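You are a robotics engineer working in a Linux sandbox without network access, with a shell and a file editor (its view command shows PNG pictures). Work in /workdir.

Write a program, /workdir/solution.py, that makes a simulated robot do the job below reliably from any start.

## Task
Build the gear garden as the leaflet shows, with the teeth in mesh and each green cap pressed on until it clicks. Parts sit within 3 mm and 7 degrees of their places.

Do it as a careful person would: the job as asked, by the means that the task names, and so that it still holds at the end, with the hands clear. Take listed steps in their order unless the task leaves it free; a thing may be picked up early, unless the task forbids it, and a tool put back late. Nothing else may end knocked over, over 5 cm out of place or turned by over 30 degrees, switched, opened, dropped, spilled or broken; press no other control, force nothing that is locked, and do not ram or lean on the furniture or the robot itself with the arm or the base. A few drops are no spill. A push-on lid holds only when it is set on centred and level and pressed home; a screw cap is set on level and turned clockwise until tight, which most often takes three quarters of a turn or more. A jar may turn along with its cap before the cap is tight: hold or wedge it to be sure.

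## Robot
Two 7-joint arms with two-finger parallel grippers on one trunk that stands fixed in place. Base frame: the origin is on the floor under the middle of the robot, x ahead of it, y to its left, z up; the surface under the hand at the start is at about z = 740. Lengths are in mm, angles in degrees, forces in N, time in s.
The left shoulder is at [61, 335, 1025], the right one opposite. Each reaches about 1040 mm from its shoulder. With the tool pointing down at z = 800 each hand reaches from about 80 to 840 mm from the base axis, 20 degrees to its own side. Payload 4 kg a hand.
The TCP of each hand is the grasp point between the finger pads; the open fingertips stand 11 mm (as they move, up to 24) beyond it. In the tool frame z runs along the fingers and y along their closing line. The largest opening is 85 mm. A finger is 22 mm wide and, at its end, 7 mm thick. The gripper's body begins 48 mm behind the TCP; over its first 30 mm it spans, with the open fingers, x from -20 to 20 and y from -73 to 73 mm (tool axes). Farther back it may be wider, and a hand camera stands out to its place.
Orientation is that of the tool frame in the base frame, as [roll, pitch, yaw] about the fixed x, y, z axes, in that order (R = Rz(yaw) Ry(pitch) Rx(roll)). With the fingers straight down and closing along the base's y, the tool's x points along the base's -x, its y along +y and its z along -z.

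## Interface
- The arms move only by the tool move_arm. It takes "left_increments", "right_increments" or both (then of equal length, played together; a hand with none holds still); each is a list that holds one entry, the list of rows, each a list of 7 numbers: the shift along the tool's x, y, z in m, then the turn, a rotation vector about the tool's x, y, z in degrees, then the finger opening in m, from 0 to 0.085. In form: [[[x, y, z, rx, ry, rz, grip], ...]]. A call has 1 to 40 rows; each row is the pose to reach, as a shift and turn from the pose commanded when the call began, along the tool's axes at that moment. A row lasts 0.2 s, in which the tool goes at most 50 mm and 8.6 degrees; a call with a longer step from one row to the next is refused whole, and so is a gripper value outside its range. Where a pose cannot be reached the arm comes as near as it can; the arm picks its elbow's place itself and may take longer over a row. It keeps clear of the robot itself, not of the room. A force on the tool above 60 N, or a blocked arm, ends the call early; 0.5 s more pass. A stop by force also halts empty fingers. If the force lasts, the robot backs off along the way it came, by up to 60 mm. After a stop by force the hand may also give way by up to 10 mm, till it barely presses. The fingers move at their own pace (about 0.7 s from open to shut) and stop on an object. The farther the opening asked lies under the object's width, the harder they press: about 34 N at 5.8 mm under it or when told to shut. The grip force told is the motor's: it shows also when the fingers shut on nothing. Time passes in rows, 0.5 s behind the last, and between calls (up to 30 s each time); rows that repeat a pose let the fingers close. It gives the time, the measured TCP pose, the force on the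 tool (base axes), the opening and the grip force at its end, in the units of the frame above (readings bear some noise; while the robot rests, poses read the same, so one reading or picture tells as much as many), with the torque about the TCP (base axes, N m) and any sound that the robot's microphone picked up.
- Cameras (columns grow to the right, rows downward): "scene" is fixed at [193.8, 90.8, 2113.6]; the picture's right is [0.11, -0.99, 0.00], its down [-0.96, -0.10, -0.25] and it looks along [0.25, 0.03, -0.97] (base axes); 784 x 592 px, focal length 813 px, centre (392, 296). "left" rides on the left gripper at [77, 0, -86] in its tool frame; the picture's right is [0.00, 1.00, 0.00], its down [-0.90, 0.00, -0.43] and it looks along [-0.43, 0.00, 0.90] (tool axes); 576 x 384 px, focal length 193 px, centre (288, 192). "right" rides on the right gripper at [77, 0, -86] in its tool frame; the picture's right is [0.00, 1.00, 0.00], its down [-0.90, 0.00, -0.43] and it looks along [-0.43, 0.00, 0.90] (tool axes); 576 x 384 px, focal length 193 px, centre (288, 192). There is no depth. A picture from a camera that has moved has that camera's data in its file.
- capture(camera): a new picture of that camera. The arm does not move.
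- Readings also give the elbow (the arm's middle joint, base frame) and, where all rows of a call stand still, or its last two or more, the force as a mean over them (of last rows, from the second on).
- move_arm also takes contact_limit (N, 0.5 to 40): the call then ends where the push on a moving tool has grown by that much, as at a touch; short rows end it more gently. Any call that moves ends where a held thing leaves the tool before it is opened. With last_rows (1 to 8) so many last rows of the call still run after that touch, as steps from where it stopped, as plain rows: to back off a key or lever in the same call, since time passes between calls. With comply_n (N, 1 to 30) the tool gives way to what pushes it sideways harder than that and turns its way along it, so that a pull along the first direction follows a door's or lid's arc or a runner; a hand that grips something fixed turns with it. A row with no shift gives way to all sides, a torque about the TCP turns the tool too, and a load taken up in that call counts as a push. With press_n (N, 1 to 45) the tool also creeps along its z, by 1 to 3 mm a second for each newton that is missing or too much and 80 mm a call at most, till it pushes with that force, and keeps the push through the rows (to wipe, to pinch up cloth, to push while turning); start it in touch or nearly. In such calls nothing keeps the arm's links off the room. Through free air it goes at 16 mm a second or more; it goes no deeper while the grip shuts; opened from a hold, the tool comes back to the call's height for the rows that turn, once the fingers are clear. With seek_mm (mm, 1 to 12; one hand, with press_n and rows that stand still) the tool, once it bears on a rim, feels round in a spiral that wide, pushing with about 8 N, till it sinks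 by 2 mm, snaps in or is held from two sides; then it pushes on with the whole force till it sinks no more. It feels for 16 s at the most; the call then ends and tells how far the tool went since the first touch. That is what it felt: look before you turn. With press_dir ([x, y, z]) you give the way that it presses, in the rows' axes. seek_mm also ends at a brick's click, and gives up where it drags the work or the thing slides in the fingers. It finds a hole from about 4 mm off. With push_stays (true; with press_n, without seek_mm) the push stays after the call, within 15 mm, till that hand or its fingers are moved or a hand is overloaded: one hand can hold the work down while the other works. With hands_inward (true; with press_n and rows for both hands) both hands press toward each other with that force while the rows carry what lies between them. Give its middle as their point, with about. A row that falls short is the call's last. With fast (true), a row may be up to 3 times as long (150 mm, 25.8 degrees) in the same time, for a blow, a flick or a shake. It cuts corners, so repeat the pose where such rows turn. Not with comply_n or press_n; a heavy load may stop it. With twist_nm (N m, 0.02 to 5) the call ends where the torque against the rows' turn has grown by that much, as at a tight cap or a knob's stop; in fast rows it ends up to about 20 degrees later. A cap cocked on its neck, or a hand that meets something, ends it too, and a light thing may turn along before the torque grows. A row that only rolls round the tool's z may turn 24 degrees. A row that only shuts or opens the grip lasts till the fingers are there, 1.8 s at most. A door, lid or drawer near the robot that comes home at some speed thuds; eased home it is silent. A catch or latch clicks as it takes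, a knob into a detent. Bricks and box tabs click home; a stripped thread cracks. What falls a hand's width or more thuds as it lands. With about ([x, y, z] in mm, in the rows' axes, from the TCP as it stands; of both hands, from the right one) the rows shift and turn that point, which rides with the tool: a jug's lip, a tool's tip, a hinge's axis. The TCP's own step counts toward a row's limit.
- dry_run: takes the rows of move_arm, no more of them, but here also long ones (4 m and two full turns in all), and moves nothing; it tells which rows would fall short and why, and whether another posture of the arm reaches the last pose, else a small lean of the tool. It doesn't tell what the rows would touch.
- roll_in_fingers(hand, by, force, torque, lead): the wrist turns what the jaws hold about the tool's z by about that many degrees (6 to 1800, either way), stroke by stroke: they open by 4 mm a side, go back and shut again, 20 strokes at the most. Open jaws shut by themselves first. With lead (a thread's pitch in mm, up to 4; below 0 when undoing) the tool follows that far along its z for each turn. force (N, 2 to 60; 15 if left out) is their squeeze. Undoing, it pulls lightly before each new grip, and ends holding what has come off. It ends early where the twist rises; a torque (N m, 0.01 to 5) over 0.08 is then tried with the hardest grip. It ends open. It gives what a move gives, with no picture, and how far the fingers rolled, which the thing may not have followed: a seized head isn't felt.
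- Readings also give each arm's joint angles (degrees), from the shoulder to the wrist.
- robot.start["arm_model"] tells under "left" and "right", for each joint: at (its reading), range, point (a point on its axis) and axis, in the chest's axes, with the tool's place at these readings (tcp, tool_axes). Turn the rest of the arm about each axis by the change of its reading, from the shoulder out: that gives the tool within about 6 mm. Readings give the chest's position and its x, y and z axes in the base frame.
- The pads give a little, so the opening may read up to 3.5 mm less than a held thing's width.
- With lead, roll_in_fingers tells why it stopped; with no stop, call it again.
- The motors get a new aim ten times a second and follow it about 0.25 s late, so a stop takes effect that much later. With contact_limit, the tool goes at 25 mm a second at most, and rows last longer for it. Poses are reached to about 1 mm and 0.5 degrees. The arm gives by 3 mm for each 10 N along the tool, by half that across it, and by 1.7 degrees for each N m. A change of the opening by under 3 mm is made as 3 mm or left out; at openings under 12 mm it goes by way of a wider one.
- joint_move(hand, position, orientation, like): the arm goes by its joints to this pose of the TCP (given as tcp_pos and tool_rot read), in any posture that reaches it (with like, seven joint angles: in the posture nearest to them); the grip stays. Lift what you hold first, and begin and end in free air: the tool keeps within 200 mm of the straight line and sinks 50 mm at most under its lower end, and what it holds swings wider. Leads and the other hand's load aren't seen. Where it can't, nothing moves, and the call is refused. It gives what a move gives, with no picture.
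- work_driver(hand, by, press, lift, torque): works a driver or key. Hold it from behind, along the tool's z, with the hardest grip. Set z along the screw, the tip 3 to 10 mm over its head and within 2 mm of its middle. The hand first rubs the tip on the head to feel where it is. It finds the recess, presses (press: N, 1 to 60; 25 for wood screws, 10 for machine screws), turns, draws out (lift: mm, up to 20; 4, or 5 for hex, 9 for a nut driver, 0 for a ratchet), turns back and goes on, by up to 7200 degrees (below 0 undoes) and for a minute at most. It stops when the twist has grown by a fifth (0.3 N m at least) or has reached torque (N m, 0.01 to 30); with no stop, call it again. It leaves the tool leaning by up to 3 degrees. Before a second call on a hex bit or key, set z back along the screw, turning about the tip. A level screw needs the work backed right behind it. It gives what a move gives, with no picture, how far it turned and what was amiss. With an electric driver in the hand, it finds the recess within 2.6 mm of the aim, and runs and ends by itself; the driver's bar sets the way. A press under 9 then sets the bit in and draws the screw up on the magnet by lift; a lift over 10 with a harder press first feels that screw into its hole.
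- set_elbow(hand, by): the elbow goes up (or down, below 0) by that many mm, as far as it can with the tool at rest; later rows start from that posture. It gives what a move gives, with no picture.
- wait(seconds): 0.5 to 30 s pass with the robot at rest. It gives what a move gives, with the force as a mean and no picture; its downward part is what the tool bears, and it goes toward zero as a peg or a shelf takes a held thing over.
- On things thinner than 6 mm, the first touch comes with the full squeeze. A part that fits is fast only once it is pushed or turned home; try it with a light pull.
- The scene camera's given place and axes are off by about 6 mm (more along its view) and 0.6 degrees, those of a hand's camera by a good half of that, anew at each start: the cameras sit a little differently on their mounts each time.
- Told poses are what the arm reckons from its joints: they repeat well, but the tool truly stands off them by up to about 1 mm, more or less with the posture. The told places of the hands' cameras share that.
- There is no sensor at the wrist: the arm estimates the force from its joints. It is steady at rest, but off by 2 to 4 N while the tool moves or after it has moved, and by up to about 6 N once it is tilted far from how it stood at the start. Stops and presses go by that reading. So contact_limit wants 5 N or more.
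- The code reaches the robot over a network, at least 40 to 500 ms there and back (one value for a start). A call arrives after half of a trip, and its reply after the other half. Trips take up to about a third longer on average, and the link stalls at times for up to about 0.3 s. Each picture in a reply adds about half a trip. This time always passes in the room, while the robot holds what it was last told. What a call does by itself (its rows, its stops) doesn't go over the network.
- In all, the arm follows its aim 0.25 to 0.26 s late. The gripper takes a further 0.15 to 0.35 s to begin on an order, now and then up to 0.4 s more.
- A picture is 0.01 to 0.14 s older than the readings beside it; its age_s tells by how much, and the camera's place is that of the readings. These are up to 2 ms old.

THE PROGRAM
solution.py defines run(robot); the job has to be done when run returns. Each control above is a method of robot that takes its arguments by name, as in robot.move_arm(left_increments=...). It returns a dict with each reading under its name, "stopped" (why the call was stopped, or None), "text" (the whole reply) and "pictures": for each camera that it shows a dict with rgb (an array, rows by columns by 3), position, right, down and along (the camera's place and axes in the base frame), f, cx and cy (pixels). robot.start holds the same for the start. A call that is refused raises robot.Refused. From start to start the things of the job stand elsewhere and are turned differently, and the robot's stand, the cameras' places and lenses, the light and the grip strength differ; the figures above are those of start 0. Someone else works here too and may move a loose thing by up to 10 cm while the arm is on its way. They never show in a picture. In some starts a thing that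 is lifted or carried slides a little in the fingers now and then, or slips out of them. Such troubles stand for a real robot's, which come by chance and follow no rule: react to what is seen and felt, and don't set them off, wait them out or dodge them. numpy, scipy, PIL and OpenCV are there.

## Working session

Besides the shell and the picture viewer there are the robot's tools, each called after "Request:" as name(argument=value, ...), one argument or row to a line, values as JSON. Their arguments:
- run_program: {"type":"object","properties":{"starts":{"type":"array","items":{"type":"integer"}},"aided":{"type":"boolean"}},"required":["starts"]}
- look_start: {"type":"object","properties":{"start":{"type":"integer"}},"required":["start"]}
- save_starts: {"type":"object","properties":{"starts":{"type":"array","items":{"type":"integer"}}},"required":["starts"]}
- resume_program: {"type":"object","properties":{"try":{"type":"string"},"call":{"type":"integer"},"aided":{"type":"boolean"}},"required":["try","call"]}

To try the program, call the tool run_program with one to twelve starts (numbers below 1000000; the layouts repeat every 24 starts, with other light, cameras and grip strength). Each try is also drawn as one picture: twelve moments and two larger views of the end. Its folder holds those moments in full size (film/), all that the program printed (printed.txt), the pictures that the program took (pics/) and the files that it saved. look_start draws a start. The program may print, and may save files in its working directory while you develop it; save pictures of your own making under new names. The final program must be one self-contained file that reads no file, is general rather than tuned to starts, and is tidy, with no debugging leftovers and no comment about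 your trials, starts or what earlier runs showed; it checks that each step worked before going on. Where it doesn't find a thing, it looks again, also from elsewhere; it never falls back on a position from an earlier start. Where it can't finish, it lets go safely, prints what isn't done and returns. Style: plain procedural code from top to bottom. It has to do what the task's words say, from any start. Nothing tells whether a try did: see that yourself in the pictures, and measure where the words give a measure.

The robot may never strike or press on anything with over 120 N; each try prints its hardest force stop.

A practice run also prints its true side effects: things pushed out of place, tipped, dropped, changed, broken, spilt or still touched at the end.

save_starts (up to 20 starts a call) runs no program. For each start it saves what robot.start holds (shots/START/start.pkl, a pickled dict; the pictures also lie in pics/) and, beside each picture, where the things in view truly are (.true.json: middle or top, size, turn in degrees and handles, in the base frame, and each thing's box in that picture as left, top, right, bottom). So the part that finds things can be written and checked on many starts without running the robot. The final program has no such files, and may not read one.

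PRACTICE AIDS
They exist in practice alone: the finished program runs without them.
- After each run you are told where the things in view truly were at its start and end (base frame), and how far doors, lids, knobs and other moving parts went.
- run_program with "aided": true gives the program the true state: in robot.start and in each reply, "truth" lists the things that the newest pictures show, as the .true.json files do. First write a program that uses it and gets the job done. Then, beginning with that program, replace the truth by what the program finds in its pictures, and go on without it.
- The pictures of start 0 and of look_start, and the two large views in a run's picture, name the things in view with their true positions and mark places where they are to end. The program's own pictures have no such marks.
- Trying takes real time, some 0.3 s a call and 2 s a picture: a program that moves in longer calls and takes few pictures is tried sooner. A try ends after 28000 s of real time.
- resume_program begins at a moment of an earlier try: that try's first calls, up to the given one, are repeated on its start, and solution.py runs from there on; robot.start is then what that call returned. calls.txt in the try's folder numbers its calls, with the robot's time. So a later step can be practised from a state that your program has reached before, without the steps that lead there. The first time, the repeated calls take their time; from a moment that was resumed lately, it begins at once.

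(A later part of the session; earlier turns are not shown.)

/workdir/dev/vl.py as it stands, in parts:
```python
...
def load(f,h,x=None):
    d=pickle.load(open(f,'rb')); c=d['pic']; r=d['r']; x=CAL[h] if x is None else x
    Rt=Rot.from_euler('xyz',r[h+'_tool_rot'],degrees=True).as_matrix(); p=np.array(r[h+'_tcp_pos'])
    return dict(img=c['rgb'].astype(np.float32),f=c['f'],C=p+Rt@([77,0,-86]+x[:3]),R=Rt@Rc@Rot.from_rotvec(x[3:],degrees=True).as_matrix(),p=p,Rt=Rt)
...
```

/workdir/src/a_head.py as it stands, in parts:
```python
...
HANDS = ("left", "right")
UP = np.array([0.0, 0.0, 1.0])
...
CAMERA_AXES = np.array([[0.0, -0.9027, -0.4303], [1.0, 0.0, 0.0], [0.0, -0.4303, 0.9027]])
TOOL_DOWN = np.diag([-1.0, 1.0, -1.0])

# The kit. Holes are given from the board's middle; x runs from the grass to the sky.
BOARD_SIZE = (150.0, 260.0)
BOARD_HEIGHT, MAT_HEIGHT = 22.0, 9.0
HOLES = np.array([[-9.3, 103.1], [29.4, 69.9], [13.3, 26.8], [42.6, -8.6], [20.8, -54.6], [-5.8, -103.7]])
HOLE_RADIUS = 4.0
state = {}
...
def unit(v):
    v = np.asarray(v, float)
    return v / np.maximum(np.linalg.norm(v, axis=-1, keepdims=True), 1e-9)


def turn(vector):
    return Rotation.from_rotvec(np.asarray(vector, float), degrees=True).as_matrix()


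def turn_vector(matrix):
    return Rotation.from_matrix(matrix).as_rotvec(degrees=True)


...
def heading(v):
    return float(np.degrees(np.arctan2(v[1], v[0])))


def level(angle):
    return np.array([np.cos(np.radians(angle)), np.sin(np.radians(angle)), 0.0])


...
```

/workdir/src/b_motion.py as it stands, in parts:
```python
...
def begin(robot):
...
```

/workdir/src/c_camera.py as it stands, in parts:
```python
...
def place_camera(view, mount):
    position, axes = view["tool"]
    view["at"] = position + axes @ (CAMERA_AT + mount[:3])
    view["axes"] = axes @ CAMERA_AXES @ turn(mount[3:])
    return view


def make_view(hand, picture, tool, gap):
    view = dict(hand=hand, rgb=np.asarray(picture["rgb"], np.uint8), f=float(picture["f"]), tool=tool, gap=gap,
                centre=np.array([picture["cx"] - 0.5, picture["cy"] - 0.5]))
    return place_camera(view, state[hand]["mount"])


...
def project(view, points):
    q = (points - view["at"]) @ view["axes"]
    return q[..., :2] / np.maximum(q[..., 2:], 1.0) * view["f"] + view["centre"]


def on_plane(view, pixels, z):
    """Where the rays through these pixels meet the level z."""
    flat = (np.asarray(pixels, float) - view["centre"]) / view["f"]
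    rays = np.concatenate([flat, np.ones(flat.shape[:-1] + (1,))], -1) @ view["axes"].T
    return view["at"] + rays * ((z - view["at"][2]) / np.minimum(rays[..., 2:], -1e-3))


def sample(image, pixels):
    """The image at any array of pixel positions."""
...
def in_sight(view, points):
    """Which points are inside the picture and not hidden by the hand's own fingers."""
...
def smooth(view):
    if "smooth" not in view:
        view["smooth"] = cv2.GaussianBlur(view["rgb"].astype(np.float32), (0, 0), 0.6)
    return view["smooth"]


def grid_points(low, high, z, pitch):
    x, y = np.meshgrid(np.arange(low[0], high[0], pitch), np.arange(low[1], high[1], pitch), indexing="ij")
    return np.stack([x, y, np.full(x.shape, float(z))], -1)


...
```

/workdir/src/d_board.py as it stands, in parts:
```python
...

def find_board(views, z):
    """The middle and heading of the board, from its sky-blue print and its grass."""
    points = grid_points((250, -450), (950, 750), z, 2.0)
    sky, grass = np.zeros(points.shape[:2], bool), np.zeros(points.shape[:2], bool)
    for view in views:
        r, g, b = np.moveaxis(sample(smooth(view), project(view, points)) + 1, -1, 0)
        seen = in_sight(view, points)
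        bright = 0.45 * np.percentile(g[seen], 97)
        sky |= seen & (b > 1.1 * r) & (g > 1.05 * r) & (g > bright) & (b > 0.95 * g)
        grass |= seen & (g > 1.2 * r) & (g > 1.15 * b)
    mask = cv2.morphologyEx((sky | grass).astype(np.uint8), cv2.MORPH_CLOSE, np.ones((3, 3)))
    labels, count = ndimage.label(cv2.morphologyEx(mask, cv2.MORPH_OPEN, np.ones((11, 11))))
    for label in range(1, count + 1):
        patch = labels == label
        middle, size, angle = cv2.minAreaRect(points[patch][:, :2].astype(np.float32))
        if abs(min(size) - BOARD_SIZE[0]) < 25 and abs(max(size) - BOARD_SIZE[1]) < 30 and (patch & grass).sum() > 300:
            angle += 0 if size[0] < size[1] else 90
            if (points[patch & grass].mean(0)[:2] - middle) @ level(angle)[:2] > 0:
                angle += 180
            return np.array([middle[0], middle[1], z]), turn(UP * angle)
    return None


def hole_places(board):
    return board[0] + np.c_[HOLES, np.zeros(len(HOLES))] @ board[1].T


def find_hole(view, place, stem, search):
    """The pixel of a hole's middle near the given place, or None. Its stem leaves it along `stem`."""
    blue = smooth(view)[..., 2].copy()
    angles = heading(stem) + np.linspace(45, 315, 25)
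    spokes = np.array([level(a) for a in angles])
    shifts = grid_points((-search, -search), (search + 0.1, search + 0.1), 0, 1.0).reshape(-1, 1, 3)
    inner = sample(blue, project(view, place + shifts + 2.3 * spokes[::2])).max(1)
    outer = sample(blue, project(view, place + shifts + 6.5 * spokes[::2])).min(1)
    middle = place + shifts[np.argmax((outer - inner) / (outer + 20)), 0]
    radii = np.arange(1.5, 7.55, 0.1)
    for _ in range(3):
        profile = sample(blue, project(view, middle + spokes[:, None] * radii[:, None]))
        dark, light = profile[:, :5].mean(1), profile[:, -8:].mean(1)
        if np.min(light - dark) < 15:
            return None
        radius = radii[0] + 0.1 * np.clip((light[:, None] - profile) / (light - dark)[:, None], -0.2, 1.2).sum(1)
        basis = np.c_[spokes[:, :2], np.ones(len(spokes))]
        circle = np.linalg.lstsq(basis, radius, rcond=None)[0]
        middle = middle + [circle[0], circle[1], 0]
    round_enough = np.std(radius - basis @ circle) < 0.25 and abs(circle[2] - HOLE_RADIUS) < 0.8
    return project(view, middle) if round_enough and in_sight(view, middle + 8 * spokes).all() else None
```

View /workdir/dev/m.png

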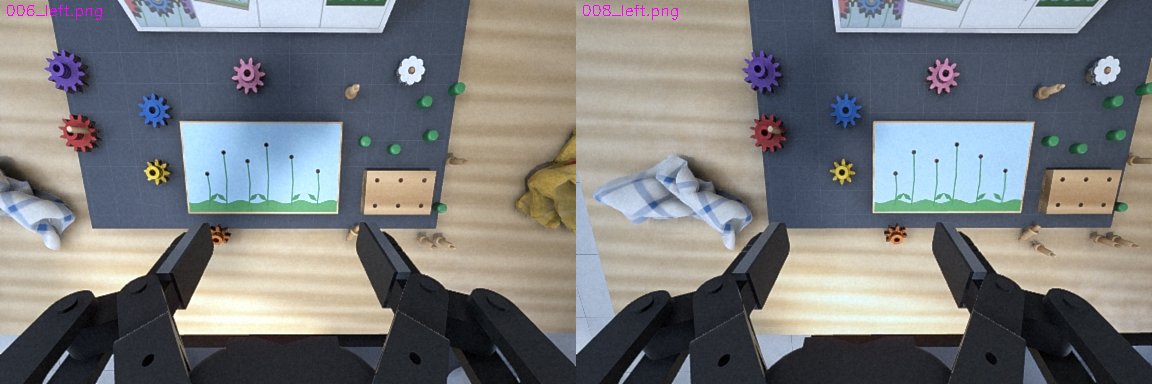

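```bash
cd /workdir; python3 - <<'E'
s=open('src/d_board.py').read()
a=s.index('def find_board'); b=s.index('def hole_places')
s=s[:a]+'''def board_outlines(view, z):
    """Poses of board-sized patches of sky-blue with a strip of grass along one side."""
    points = grid_points((250, -450), (950, 750), z, 2.0)
    r, g, b = np.moveaxis(sample(smooth(view), project(view, points)) + 1, -1, 0)
    seen = in_sight(view, points)
    grass = seen & (g > 1.2 * r) & (g > 1.15 * b)
    for brightness in range(60, 220, 20):
        sky = seen & (b > r) & (g > r) & (g > brightness)
        mask = cv2.morphologyEx((sky | grass).astype(np.uint8), cv2.MORPH_CLOSE, np.ones((3, 3)))
        labels, count = ndimage.label(cv2.morphologyEx(mask, cv2.MORPH_OPEN, np.ones((11, 11))))
        for label in range(1, count + 1):
            patch = labels == label
            middle, size, angle = cv2.minAreaRect(points[patch][:, :2].astype(np.float32))
            if np.abs(np.sort(size) - BOARD_SIZE).max() < 22 and (patch & grass).sum() > 300:
                angle += 0 if size[0] < size[1] else 90
                if (points[patch & grass].mean(0)[:2] - middle) @ level(angle)[:2] > 0:
                    angle += 180
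                yield np.array([middle[0], middle[1], z]), turn(UP * angle)


def board_from_holes(numbers, places):
    """The level pose of the board that puts these holes at these places."""
    model, places = HOLES[numbers], np.asarray(places)
    a, b = model - model.mean(0), places[:, :2] - places[:, :2].mean(0)
    axes = turn(UP * heading([np.sum(a * b), np.sum(a[:, 0] * b[:, 1] - a[:, 1] * b[:, 0])]))
    return places.mean(0) - axes @ [*model.mean(0), 0], axes


def find_board(view, z):
    for board in board_outlines(view, z):
        found = holes_in(view, board, 12)
        if len(found) >= 4:
            return board_from_holes(list(found), on_plane(view, list(found.values()), z))
    return None


def holes_in(view, board, search):
    pixels = [find_hole(view, place, -board[1][:, 0], search) for place in hole_places(board)]
    return {number: pixel for number, pixel in enumerate(pixels) if pixel is not None}


'''+s[b:]
s=s.replace("np.std(radius - basis @ circle) < 0.25 and abs(circle[2] - HOLE_RADIUS) < 0.8","np.std(radius - basis @ circle) < 0.3 and abs(circle[2] - HOLE_RADIUS) < 0.9")
open('src/d_board.py','w').write(s)
E
cat > dev/common.py <<'E'
import sys,pickle,types,glob,json,time,os
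_src=''.join(open(f).read() for f in sorted(glob.glob('/workdir/src/*.py')))
open('/workdir/dev/full.py','w').write(_src)
from full import *
np.set_printoptions(precision=2,suppress=True,linewidth=220)
def datasets():
    out={}
    for f in sorted(glob.glob('/workdir/runs/*/data.pkl')): out[int(f.split('start')[1].split('/')[0])]=f
    return out
def open_data(f):
    d=pickle.load(open(f,'rb')); begin(types.SimpleNamespace(start=d['start']))
    for k in ('over','cal','survey'): d[k]=[make_view(v['hand'],v['pic'],v['tool'],v['gap']) for v in d[k]]
    return d
def truth_of(s):
    T={}
    for c in ('scene','left','right'):
        for t in json.load(open(f'/workdir/shots/{s%24}/pics/000_{c}.true.json'))['things']: T[(t['name'],tuple(t['centre']))]=t
    return list(T.values())
def save(ims,cols,f='/workdir/dev/m.png'):
    ims=[np.clip(i,0,255).astype(np.uint8) for i in ims]
    H=max(i.shape[0] for i in ims);W=max(i.shape[1] for i in ims)
    ims=[cv2.copyMakeBorder(i if i.ndim==3 else np.dstack([i]*3),0,H-i.shape[0],0,W-i.shape[1],0) for i in ims]
    while len(ims)%cols: ims.append(ims[0]*0)
    cv2.imwrite(f,np.vstack([np.hstack(ims[i:i+cols]) for i in range(0,len(ims),cols)])[...,::-1])
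E
cat > dev/t8.py <<'E'
from common import *
ims=[]
for s,f in datasets().items():
    d=open_data(f); b=find_board(d['over'][0],771.); print(s,b[0],heading(b[1][:,0]))
    for h in HANDS:
        V=[v for v in d['cal'] if v['hand']==h]; x=np.zeros(6); board=b
        for search in (12,3):
            obs=[(v,holes_in(place_camera(v,x),board,search)) for v in V]
            obs=[(v,list(o),np.array(list(o.values()))) for v,o in obs if o]
            def res(p):
                H=hole_places((p[6:9],turn(p[9:12])))
                return np.concatenate([(project(place_camera(v,p[:6]),H[n])-px).ravel() for v,n,px in obs])
            o=least_squares(res,np.r_[x,board[0],turn_vector(board[1])],loss='soft_l1',f_scale=.3); x=o.x[:6]; board=(o.x[6:9],turn(o.x[9:12]))
        print(' ',h,[len(k[1]) for k in obs],round(np.std(o.fun),2),o.x)
        v=place_camera(V[0],x); comp=np.percentile([k['rgb'] for k in V],70,axis=0)
        K=5; im=cv2.resize(comp[205:300,170:406],None,fx=K,fy=K,interpolation=cv2.INTER_CUBIC); im=255*(np.clip(im,0,255)/255)**.6
        for sd in (-1,1):
            for a in ([-11,42.55,11.1],[11,42.55,11.1],[11,49.5,11.1],[-11,42.55,-26],[11,42.55,-26],[11,49.5,-26]):
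                px=(project(v,v['tool'][0]+v['tool'][1]@(np.array(a)*[1,sd,1]))-(170,205)+.5)*K-.5
                cv2.circle(im,tuple(int(round(k)) for k in px),2,(255,0,0),-1)
        ims.append(np.hstack([im[:,:400],im[:,-400:]]))
save(ims[:4],2)
E
python3 dev/t8.py
```

```text
10 [591.21 115.92 771.  ] 0.28005152325280697
  left [5, 5, 4, 4, 5, 6, 5, 5, 6] 0.15 [  3.88   0.65  -1.61  -0.06  -0.08  -0.01 595.11 115.29 771.21   0.04  -0.07   0.3 ]
  right [6, 3, 6, 4, 6, 2, 5, 5, 3] 0.16 [  1.67   1.84  -7.45   0.42   0.04   0.15 595.15 115.21 771.01  -0.15  -0.09   0.37]Traceback (most recent call last):
  File "/workdir/dev/t8.py", line 4, in <module>
    d=open_data(f); b=find_board(d['over'][0],771.); print(s,b[0],heading(b[1][:,0]))
                                                             ~^^^
TypeError: 'NoneType' object is not subscriptable
```

View /workdir/dev/m.png

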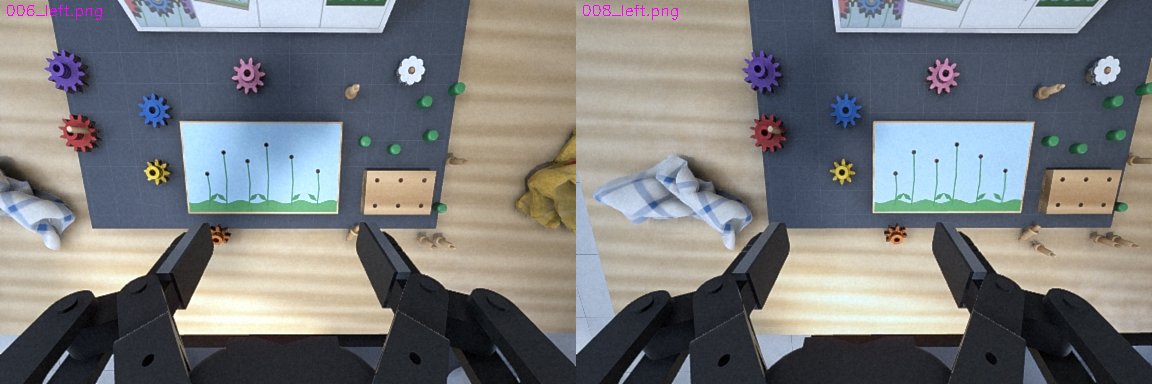

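```bash
cd /workdir; rm -f dev/m.png; python3 - <<'E'
s=open('src/d_board.py').read()
a=s.index('def find_hole(')
s=s[:a]+'''def find_hole(view, place, stem, search):
    """The pixel of a hole's middle near the given place, or None. Its stem leaves it along `stem`."""
    blue = smooth(view)[..., 2].copy()
    grain = np.linalg.norm(place - view["at"]) / view["f"]
    spokes = np.array([level(a) for a in heading(stem) + np.linspace(45, 315, 25)])
    radii = np.arange(1.0, HOLE_RADIUS + 1.5 + 2.2 * grain, 0.1)
    shifts = grid_points((-search, -search), (search + 0.1, search + 0.1), 0, 1.0).reshape(-1, 1, 3)
    inner = sample(blue, project(view, place + shifts + 2 * spokes[::2])).max(1)
    outer = sample(blue, project(view, place + shifts + radii[-5] * spokes[::2])).min(1)
    middle = place + shifts[np.argmax((outer - inner) / (outer + 20)), 0]
    basis = np.c_[spokes[:, :2], np.ones(len(spokes))]
    for _ in range(3):
        profile = sample(blue, project(view, middle + spokes[:, None] * radii[:, None]))
        dark, light = profile[:, :5].mean(1), profile[:, -8:].mean(1)
        if np.min(light - dark) < 15:
            return None
        radius = radii[0] + 0.1 * np.clip((light[:, None] - profile) / (light - dark)[:, None], -0.2, 1.2).sum(1)
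        circle = np.linalg.lstsq(basis, radius, rcond=None)[0]
        middle = middle + [circle[0], circle[1], 0]
    is_round = np.std(radius - basis @ circle) < 0.1 + 0.2 * grain and abs(circle[2] - HOLE_RADIUS) < 0.4 + 0.5 * grain
    return project(view, middle) if is_round and in_sight(view, middle + 8 * spokes).all() else None


'''
open('src/d_board.py','w').write(s)
E
python3 dev/t8.py
```

```text
10 [591.2  115.91 771.  ] 0.2673191229806904
  left [5, 5, 4, 4, 5, 6, 5, 5, 6] 0.16 [  3.86   0.67  -1.59  -0.06  -0.09   0.   595.08 115.31 771.19   0.05  -0.14   0.28]
  right [6, 3, 6, 4, 6, 2, 5, 5, 3] 0.16 [  1.64   1.84  -7.48   0.44   0.04   0.16 595.13 115.21 771.07  -0.15  -0.06   0.37]Traceback (most recent call last):
  File "/workdir/dev/t8.py", line 4, in <module>
    d=open_data(f); b=find_board(d['over'][0],771.); print(s,b[0],heading(b[1][:,0]))
                                                             ~^^^
TypeError: 'NoneType' object is not subscriptable
```

View /workdir/dev/m.png

```text
The path /workdir/dev/m.png does not exist. Please provide a valid path.
```

```bash
cd /workdir; cat > dev/t9.py <<'E'
from common import *
for s,f in datasets().items():
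    d=open_data(f)
    for v in d['over']:
        print(s,[(b[0][:2].round(),list(holes_in(v,b,12))) for b in board_outlines(v,771.)])
d=open_data(datasets()[19]); save([v['rgb'] for v in d['over']],2)
E
python3 dev/t9.py
```

```text
10 [(array([590., 116.]), [0, 1, 2, 3, 4, 5]), (array([590., 116.]), [0, 1, 2, 3, 4, 5]), (array([590., 116.]), [0, 1, 2, 3, 4, 5]), (array([590., 116.]), [0, 1, 2, 3, 4, 5]), (array([590., 116.]), [0, 1, 2, 3, 4, 5]), (array([590., 116.]), [0, 1, 2, 3, 4, 5]), (array([590.,  99.]), [])]
10 [(array([589., 117.]), [0, 1, 2, 3, 4, 5]), (array([589., 117.]), [0, 1, 2, 3, 4, 5]), (array([589., 117.]), [0, 1, 2, 3, 4, 5]), (array([589., 117.]), [0, 1, 2, 3, 4, 5]), (array([589., 117.]), [0, 1, 2, 3, 4, 5]), (array([589., 117.]), [0, 1, 2, 3, 4, 5]), (array([589., 117.]), [0, 1, 2, 3, 4, 5]), (array([589., 117.]), [0, 1, 2, 3, 4, 5])]
19 [(array([596.,  99.]), [5])]
19 [(array([598., 115.]), [0, 1, 2, 3, 4, 5]), (array([598., 115.]), [0, 1, 2, 3, 4, 5]), (array([598., 115.]), [0, 1, 2, 3, 4, 5]), (array([598., 115.]), [0, 1, 2, 3, 4, 5]), (array([598., 115.]), [0, 1, 2, 3, 4, 5]), (array([598., 115.]), [0, 1, 2, 3, 4, 5]), (array([598., 115.]), [0, 1, 2, 3, 4, 5]), (array([598., 115.]), [0, 1, 2, 3, 4, 5])]
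23 [(array([591., 161.]), [0, 1, 2, 3, 4, 5]), (array([591., 161.]), [0, 1, 2, 3, 4, 5]), (array([592., 162.]), [0, 1, 2, 3, 4, 5])]
23 [(array([591., 168.]), [0, 1, 2, 3, 4, 5]), (array([591., 167.]), [0, 1, 2, 3, 4, 5]), (array([591., 167.]), [0, 1, 2, 3, 4, 5])]
4 [(array([588., 160.]), [0, 1, 2, 3, 4, 5]), (array([588., 160.]), [0, 1, 2, 3, 4, 5]), (array([588., 160.]), [0, 1, 2, 3, 4, 5]), (array([588., 160.]), [0, 1, 2, 3, 4, 5])]
4 []
```

View /workdir/dev/m.png

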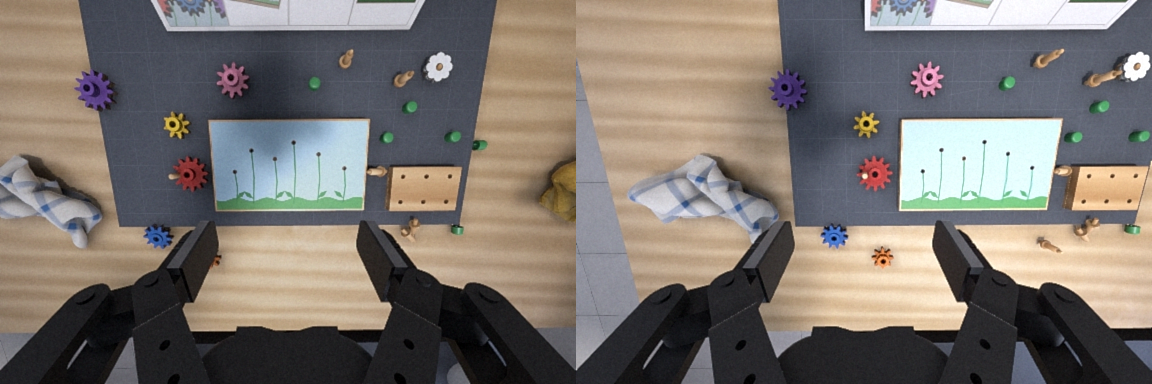

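```bash
cd /workdir; rm -f dev/m.png; python3 - <<'E'
s=open('src/d_board.py').read()
a=s.index('def board_outlines'); b=s.index('def board_from_holes')
s=s[:a]+'''def board_outlines(view, z):
    """Poses that the board may have, judged by the strip of grass along its long side."""
    points = grid_points((250, -450), (950, 750), z, 2.0)
    r, g, b = np.moveaxis(sample(smooth(view), project(view, points)) + 1, -1, 0)
    for greenness in (1.2, 1.1, 1.35):
        grass = in_sight(view, points) & (g > greenness * np.maximum(r, b))
        labels, count = ndimage.label(cv2.morphologyEx(grass.astype(np.uint8), cv2.MORPH_OPEN, np.ones((5, 5))))
        for label in range(1, count + 1):
            middle, size, angle = cv2.minAreaRect(points[labels == label][:, :2].astype(np.float32))
            if abs(max(size) - GRASS_LENGTH) < 20 and min(size) < 50:
                for extra in (0, 180):
                    axes = turn(UP * (angle + extra + (0 if size[0] < size[1] else 90)))
                    yield np.array([*middle, z]) + (BOARD_SIZE[0] / 2 - 4 - min(size) / 2) * axes[:, 0], axes


'''+s[b:]
open('src/d_board.py','w').write(s)
s=open('src/a_head.py').read()
s=s.replace("BOARD_SIZE = (150.0, 260.0)","BOARD_SIZE, GRASS_LENGTH = (160.0, 280.0), 272.0")
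open('src/a_head.py','w').write(s)
E
cat > dev/t9.py <<'E'
from common import *
d=open_data(datasets()[10]); v=d['over'][1]; place_camera(v,np.array([3.86,0.67,-1.59,-0.06,-0.09,0.]))
P=grid_points((480,-60),(710,290),771.2,.25); im=sample(smooth(v),project(v,P))
print('x',480+.25*np.nonzero(np.abs(np.gradient(im[:,640:660].mean(1).sum(1)))>6)[0][[0,-1]], 'y',-60+.25*np.nonzero(np.abs(np.gradient(im[690:710].mean(0).sum(1)))>6)[0][[0,-1]])
for s,f in datasets().items():
    d=open_data(f)
    for v in d['over']:
        print(s,[(b[0][:2].round(),len(holes_in(v,b,12))) for b in board_outlines(v,771.)][:3])
E
python3 dev/t9.py; python3 dev/t8.py
```

```text
x [504.5 681.5] y [-31.5 268. ]
10 [(array([456., 115.]), 1), (array([586., 115.]), 6), (array([460., 116.]), 1)]
10 [(array([454., 117.]), 0), (array([586., 117.]), 6), (array([462., 117.]), 0)]
19 [(array([462., 115.]), 0), (array([594., 115.]), 6), (array([472., 114.]), 0)]
19 [(array([462., 114.]), 0), (array([592., 114.]), 6), (array([470., 114.]), 0)]
23 [(array([458., 162.]), 0), (array([590., 162.]), 6), (array([464., 162.]), 0)]
23 [(array([458., 167.]), 0), (array([590., 167.]), 6), (array([464., 167.]), 1)]
4 [(array([454., 160.]), 0), (array([586., 160.]), 6), (array([458., 160.]), 0)]
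4 [(array([454., 160.]), 0), (array([586., 160.]), 6), (array([462., 159.]), 0)]
10 [591.2  115.91 771.  ] 0.26731286345921146
  left [5, 5, 4, 4, 5, 6, 5, 5, 6] 0.16 [  3.86   0.67  -1.59  -0.06  -0.09   0.   595.08 115.31 771.19   0.05  -0.14   0.28]
  right [6, 3, 6, 4, 6, 2, 5, 5, 3] 0.16 [  1.64   1.84  -7.48   0.44   0.04   0.16 595.13 115.21 771.07  -0.15  -0.06   0.37]
19 [599.99 115.52 771.  ] 0.661955029689611
  left [5, 5, 4, 5, 5, 5, 5, 5, 5] 0.25 [ -4.42   0.13   1.87   0.04   0.05   0.58 595.59 115.11 770.52  -0.    -0.08   0.07]
  right [6, 3, 6, 4, 6, 2, 5, 5, 3] 0.25 [  0.29   3.26  -5.5   -0.1   -0.02  -0.63 594.32 115.04 771.26  -0.07  -0.2    0.88]
23 [594.67 161.79 771.  ] 0.18777777377619181
  left [5, 5, 4, 5, 5, 6, 5, 4, 6] 0.23 [  4.1   -1.75  -6.63  -0.4   -0.03  -0.2  594.89 165.34 770.79  -0.1   -0.2    0.4 ]
  right [6, 3, 6, 4, 6, 2, 5, 6, 3] 0.26 [ -1.75   0.87   1.45   0.38   0.08  -0.74 594.47 163.58 769.95  -0.38  -0.03   1.  ]
4 [591.51 160.68 771.  ] 0.6644549172796061
  left [5, 6, 4, 5, 5, 6, 5, 5, 6] 0.35 [  1.45  -3.16  -1.14   0.2   -0.06  -0.17 594.77 164.47 770.67  -0.12   0.03   0.83]
  right [6, 3, 6, 4, 6, 1, 5, 6, 3] 0.4 [ -1.11   2.34   1.72  -0.37   0.27  -0.38 594.51 164.79 770.62  -0.32  -0.21   1.14]
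```

View /workdir/dev/m.png

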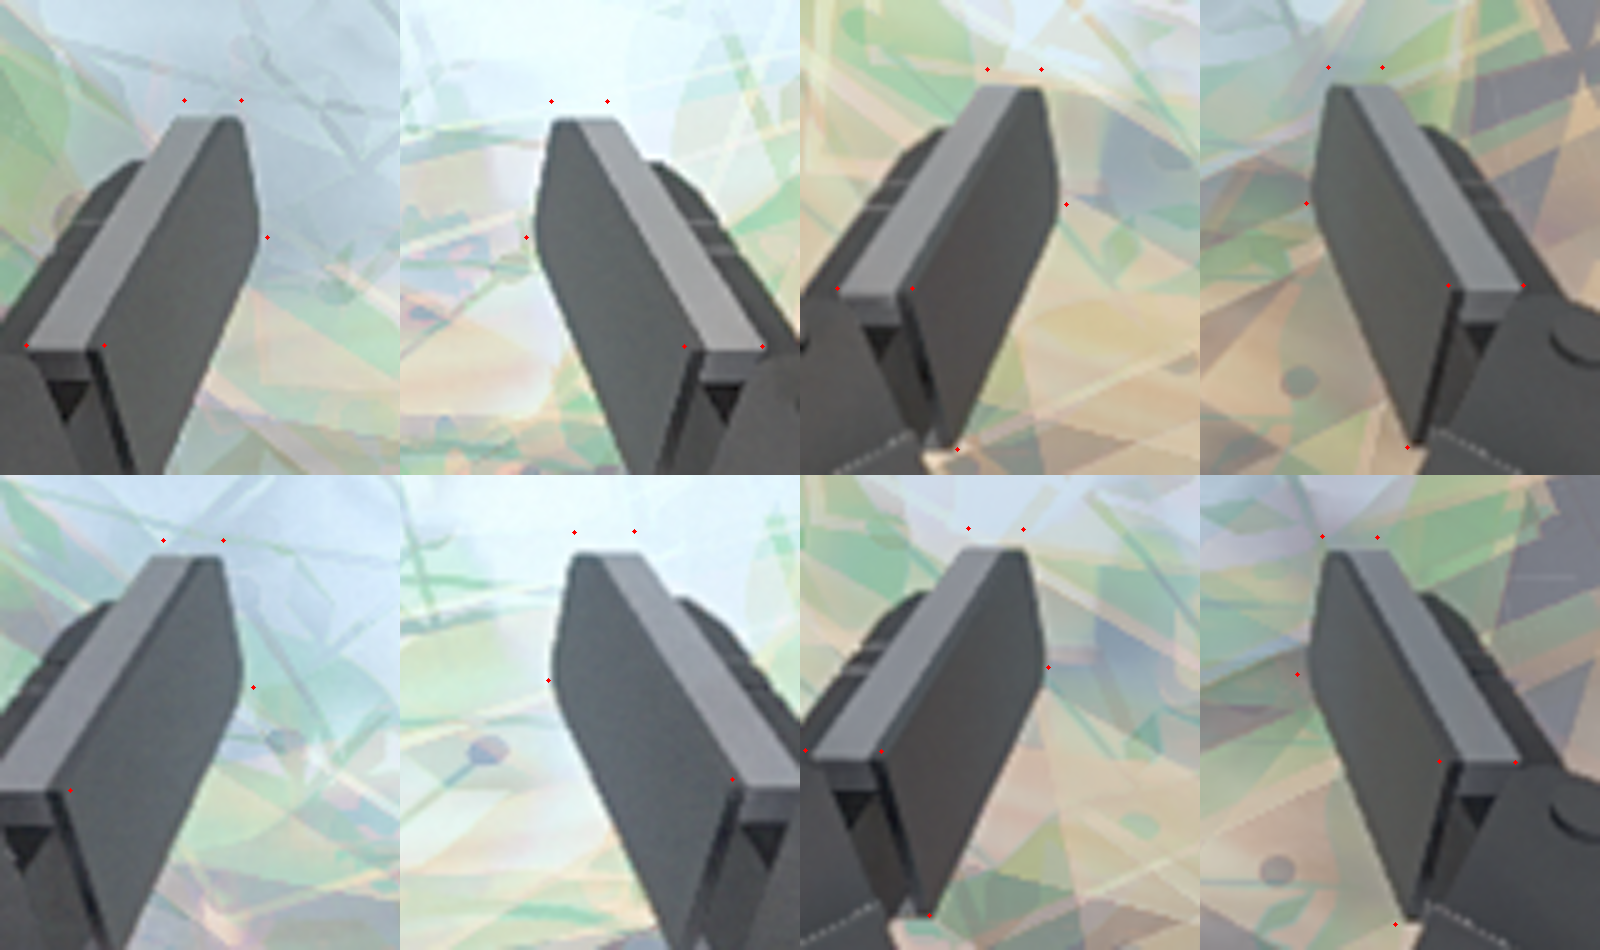

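```bash
cd /workdir; cat > dev/t10.py <<'E'
from common import *
def segs(g):
    a,zt,d1,d2=g
    return [([a,43.8,zt],[a,47.5,zt]),([8,42.55+d1,zt],[-6,42.55+d1,zt]),([-10.5,42.55+d2,5],[-10.5,42.55+d2,-20])]
def pts(g):
    P=[];T=[]
    for sd in (-1,1):
        for A,B in segs(g):
            A=np.array(A)*[1,sd,1];B=np.array(B)*[1,sd,1]
            P+=[A+(B-A)*t for t in np.linspace(0,1,6)];T+=[unit(B-A)]*6
    return np.array(P),np.array(T)
data=[]
g0=[9.5,10,.3,.3]
for s,f in datasets().items():
    d=open_data(f); b=find_board(d['over'][0],771.)
    for h in HANDS:
        V=[v for v in d['cal']+d['survey'] if v['hand']==h]; x=np.zeros(6); board=b
        for search in (12,3):
            obs=[(v,holes_in(place_camera(v,x),board,search)) for v in V[:9 if search>5 else 99]]
            obs=[(v,list(o),np.array(list(o.values()))) for v,o in obs if o]
            def res(p,f=0,k=0):
                H=hole_places((p[6:9],turn(p[9:12]))); r=[]
                for v,n,px in obs:
                    u=(project(place_camera(v,p[:6]),H[n])-v['centre'])/v['f']
                    r.append((u*(1+k*(u**2).sum(1,keepdims=True))*(v['f']+f)+v['centre']-px).ravel())
                return np.concatenate(r)
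            o=least_squares(res,np.r_[x,board[0],turn_vector(board[1])],loss='soft_l1',f_scale=.3); x=o.x[:6]; board=(o.x[6:9],turn(o.x[9:12]))
        o2=least_squares(lambda p:res(p,p[12],p[13]),np.r_[o.x,0,0],loss='soft_l1',f_scale=.3)
        print(s,h,len(obs),round(np.std(o.fun),2),o.x,'| f,k',round(np.std(o2.fun),2),o2.x[12:]*[1,100])
        v=dict(V[0]); v['tool']=(np.zeros(3),np.eye(3)); place_camera(v,x)
        comp=np.percentile([k['rgb'].mean(-1) for k in V],75,axis=0).astype(np.float32)
        P,T=pts(g0); px=project(v,P); t=unit(project(v,P+T)-px); n=np.c_[-t[:,1],t[:,0]]
        r=np.arange(-4,4.01,.1); prof=sample(cv2.GaussianBlur(comp,(0,0),.6),px[:,None]+n[:,None]*r[:,None])
        gr=np.abs(ndimage.gaussian_filter1d(prof,4,order=1,axis=1)); e=px+n*r[gr.argmax(1)][:,None]
        data.append((v,e,n,x.copy()))
def res(g): return np.concatenate([((project(v,pts([g[0],10,g[1],g[2]])[0])-e)*n).sum(1) for v,e,n,x in data])
o=least_squares(res,[9.5,.3,.3],loss='soft_l1'); print(o.x); print(o.fun.reshape(len(data),6,6).mean(2))
g=[o.x[0],10,o.x[1],o.x[2]]
for v,e,n,x in data:
    o=least_squares(lambda p:((project(place_camera(v,x+np.r_[p[:3],0,0,0]),pts(g)[0]@turn([0,0,p[3]]).T)-e)*n).sum(1),np.zeros(4),loss='soft_l1',f_scale=.3); print(o.x,round(np.std(o.fun),2))
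E
python3 dev/t10.py
```

```text
10 left 19 0.19 [  3.47   0.35  -1.63   0.07   0.03  -0.14 595.11 115.23 771.18   0.04  -0.17   0.44] | f,k 0.19 [ 0.62 -0.04]
10 right 13 0.17 [  1.71   1.8   -7.52   0.42   0.06   0.07 595.02 115.21 771.03  -0.14  -0.1    0.47] | f,k 0.17 [-0.07 -0.01]
19 left 19 0.25 [ -3.63   0.05   2.14  -0.27   0.14   0.24 595.71 114.91 770.69   0.1    0.01   0.38] | f,k 0.25 [0.53 0.08]
19 right 13 0.26 [  0.31   3.38  -5.4   -0.12  -0.14  -0.11 595.04 115.09 771.36  -0.04  -0.08   0.36] | f,k 0.26 [-0.9  -0.04]
23 left 18 0.25 [  3.73  -1.99  -6.63  -0.26   0.05  -0.16 594.87 165.34 770.83  -0.11  -0.     0.4 ] | f,k 0.24 [-0.83  0.12]
23 right 13 0.37 [ -1.11   1.43   1.05   0.21  -0.21   0.   595.58 163.65 770.14  -0.07  -0.19   0.25] | f,k 0.35 [-0.53 -0.18]
4 left 19 0.33 [  1.47  -3.11  -1.07   0.21  -0.13   0.31 594.71 164.64 770.72   0.     0.11   0.38] | f,k 0.33 [-1.49  0.09]
4 right 13 0.51 [ -0.93   2.95   1.56  -0.42  -0.06   0.49 595.87 164.77 770.73  -0.13  -0.39   0.23] | f,k 0.48 [-1.58 -0.19]
[ 9.3  -0.19  0.08]
[[-0.01  0.12  0.34  0.1   0.17  0.29]
 [ 0.22  0.14  0.21 -0.26  0.06  0.01]
 [-0.38 -0.06 -0.52  0.33 -0.18 -0.13]
 [-0.15  0.2   0.09  0.05  0.11  0.05]
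 [-0.27 -0.31 -0.56 -0.08 -0.13 -0.08]
 [ 0.82 -0.04  0.37 -1.04  0.75 -0.08]
 [-0.1   0.06  0.09  0.2  -0.24 -0.08]
 [-0.38  0.16 -0.35  0.03 -0.12 -0.19]]
[-0.02 -0.13 -0.01 -0.08] 0.16
[ 0.18 -0.07 -0.02  0.01] 0.12
[-0.21  0.12 -0.06  0.07] 0.13
[ 0.01 -0.08 -0.1   0.05] 0.17
[-0.25  0.14  0.22  0.15] 0.13
[ 0.28 -0.18  0.54  0.14] 0.16
[ 0.08  0.03 -0.25 -0.06] 0.13
[-0.04  0.03 -0.16  0.19] 0.13
```

```bash
cd /workdir; rm -f dev/m.png; python3 - <<'E'
s=open('src/a_head.py').read()
import re
s=re.sub(r'HOLES = .*','HOLES = np.array([[-10.0, 103.05], [28.95, 70.1], [13.1, 26.9], [42.65, -8.3], [21.15, -54.45], [-5.1, -103.75]])',s)
s=s.replace('TOOL_DOWN = np.diag([-1.0, 1.0, -1.0])\n','''TOOL_DOWN = np.diag([-1.0, 1.0, -1.0])
# Three edges of an open finger's pad that the hand camera sees against the background (tool axes).
PAD_EDGES = np.array([[[9.3, 43.8, 10], [9.3, 47.5, 10]], [[8, 42.36, 10], [-6, 42.36, 10]],
                      [[-10.5, 42.63, 5], [-10.5, 42.63, -20]]])
''')
open('src/a_head.py','w').write(s)
s=open('src/d_board.py').read()
s+='''def pad_edges(views, mount):
    """Points on the open fingers' outline, where the pictures show them and the direction across each edge."""
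    edges = np.concatenate([PAD_EDGES, PAD_EDGES * [1, -1, 1]])
    along = np.repeat(edges[:, 1] - edges[:, 0], 6, 0)
    points = np.repeat(edges[:, 0], 6, 0) + along * np.tile(np.linspace(0, 1, 6), 6)[:, None]
    camera = place_camera(dict(views[0], tool=(np.zeros(3), np.eye(3))), mount)
    backdrop = np.percentile([view["rgb"].mean(-1) for view in views], 75, axis=0).astype(np.float32)
    pixels = project(camera, points)
    across = unit(project(camera, points + unit(along)) - pixels)[:, ::-1] * [-1, 1]
    steps = np.arange(-4, 4.01, 0.1)
    profile = sample(cv2.GaussianBlur(backdrop, (0, 0), 0.6), pixels[:, None] + across[:, None] * steps[:, None])
    slope = np.abs(ndimage.gaussian_filter1d(profile, 4, order=1, axis=1))
    return camera, points, pixels + across * steps[slope.argmax(1)][:, None], across


def calibrate(hand, views, board):
    """Finds how the hand's camera sits on its mount, and the board as this arm sees it."""
    mount = np.zeros(6)
    for search, with_pads in ((12, False), (4, False), (3, True)):
        sights = [(view, holes_in(place_camera(view, mount), board, search)) for view in views]
        sights = [(view, list(found), np.array(list(found.values()))) for view, found in sights if found]
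        if len(sights) < 5:
            return None
        camera, points, pixels, across = pad_edges(views, mount)

        def misfit(x):
            holes = hole_places((x[6:9], turn(UP * x[9])))
            errors = [(project(place_camera(view, x[:6]), holes[numbers]) - seen).ravel()
                      for view, numbers, seen in sights]
            pads = np.sum((project(place_camera(camera, x[:6]), points) - pixels) * across, 1)
            return np.concatenate(errors + [with_pads * 1.5 * pads, x[:6] / [30, 30, 30, 4, 4, 4]])

        fit = least_squares(misfit, np.r_[mount, board[0], heading(board[1][:, 0])], loss="cauchy", f_scale=0.6)
        mount, board = fit.x[:6], (fit.x[6:9], turn(UP * fit.x[9]))
    if np.median(np.abs(fit.fun)) > 0.6:
        return None
    state[hand].update(mount=mount, board=board)
    for view in views:
        place_camera(view, mount)
    return board


'''
open('src/d_board.py','w').write(s)
s=open('dev/common.py').read()
s+='''
def prepared(s):
    f=datasets()[s]; d=open_data(f); c=f.replace('data.pkl','cal.pkl')
    if os.path.exists(c):
        for h,(m,b) in pickle.load(open(c,'rb')).items(): state[h].update(mount=m,board=b)
    else:
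        b=find_board(d['over'][0],771.)
        for h in HANDS: calibrate(h,[v for v in d['cal']+d['survey'] if v['hand']==h],b)
        pickle.dump({h:(state[h]['mount'],state[h]['board']) for h in HANDS},open(c,'wb'))
    for k in ('over','cal','survey'):
        for v in d[k]: place_camera(v,state[v['hand']]['mount'])
    state['board']=state['left']['board']; state['table']=state['board'][0][2]-31
    return d
'''
open('dev/common.py','w').write(s)
E
cat > dev/t11.py <<'E'
from common import *
ims=[]
for s in datasets():
    t=time.time(); d=prepared(s); print(s,[(state[h]['mount'],state[h]['board'][0],round(heading(state[h]['board'][1][:,0]),2)) for h in HANDS],round(time.time()-t,1))
    y=state['board'][0][1]
    P=grid_points((370,y-450),(800,y-100),752,1.)[::-1,::-1]; best=np.full(P.shape[:2],1e9); im=np.zeros(P.shape,np.float32)
    for v in d['survey']:
        c=np.where(in_sight(v,P),np.linalg.norm(P-v['at'],axis=-1),1e9); m=c<best; best[m]=c[m]; im[m]=sample(smooth(v),project(v,P))[m]
    L=np.log(cv2.GaussianBlur(im,(0,0),.8)+4); f=(L[...,0]-L[...,1])-.6*(L[...,1]-L[...,2])
    ims.append(np.vstack([im,np.dstack([100+1200*f]*3)]))
save(ims,4)
E
python3 dev/t11.py
```

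```text
10 [(array([ 3.41,  0.17, -1.66,  0.09,  0.07, -0.12]), array([595.14, 115.25, 771.26]), 0.05), (array([ 1.94,  1.66, -7.43,  0.36,  0.1 ,  0.08]), array([595.07, 115.24, 770.9 ]), 0.09)] 2.3
19 [(array([-3.86,  0.14,  1.95, -0.2 ,  0.14,  0.22]), array([595.7 , 114.91, 770.82]), 0.02), (array([ 0.32,  3.25, -5.51, -0.12, -0.11, -0.11]), array([595.02, 115.11, 771.42]), -0.01)] 2.3
23 [(array([ 3.41, -1.77, -6.62, -0.17,  0.  , -0.21]), array([594.88, 165.28, 770.72]), 0.05), (array([-0.72,  1.26,  1.73,  0.09, -0.18, -0.02]), array([595.59, 163.73, 769.58]), -0.12)] 2.4
4 [(array([ 1.61, -3.06, -1.25,  0.18, -0.14,  0.31]), array([594.69, 164.65, 770.88]), -0.02), (array([-1.14,  2.98,  1.31, -0.33, -0.06,  0.4 ]), array([595.75, 164.78, 770.99]), -0.07)] 2.4
```

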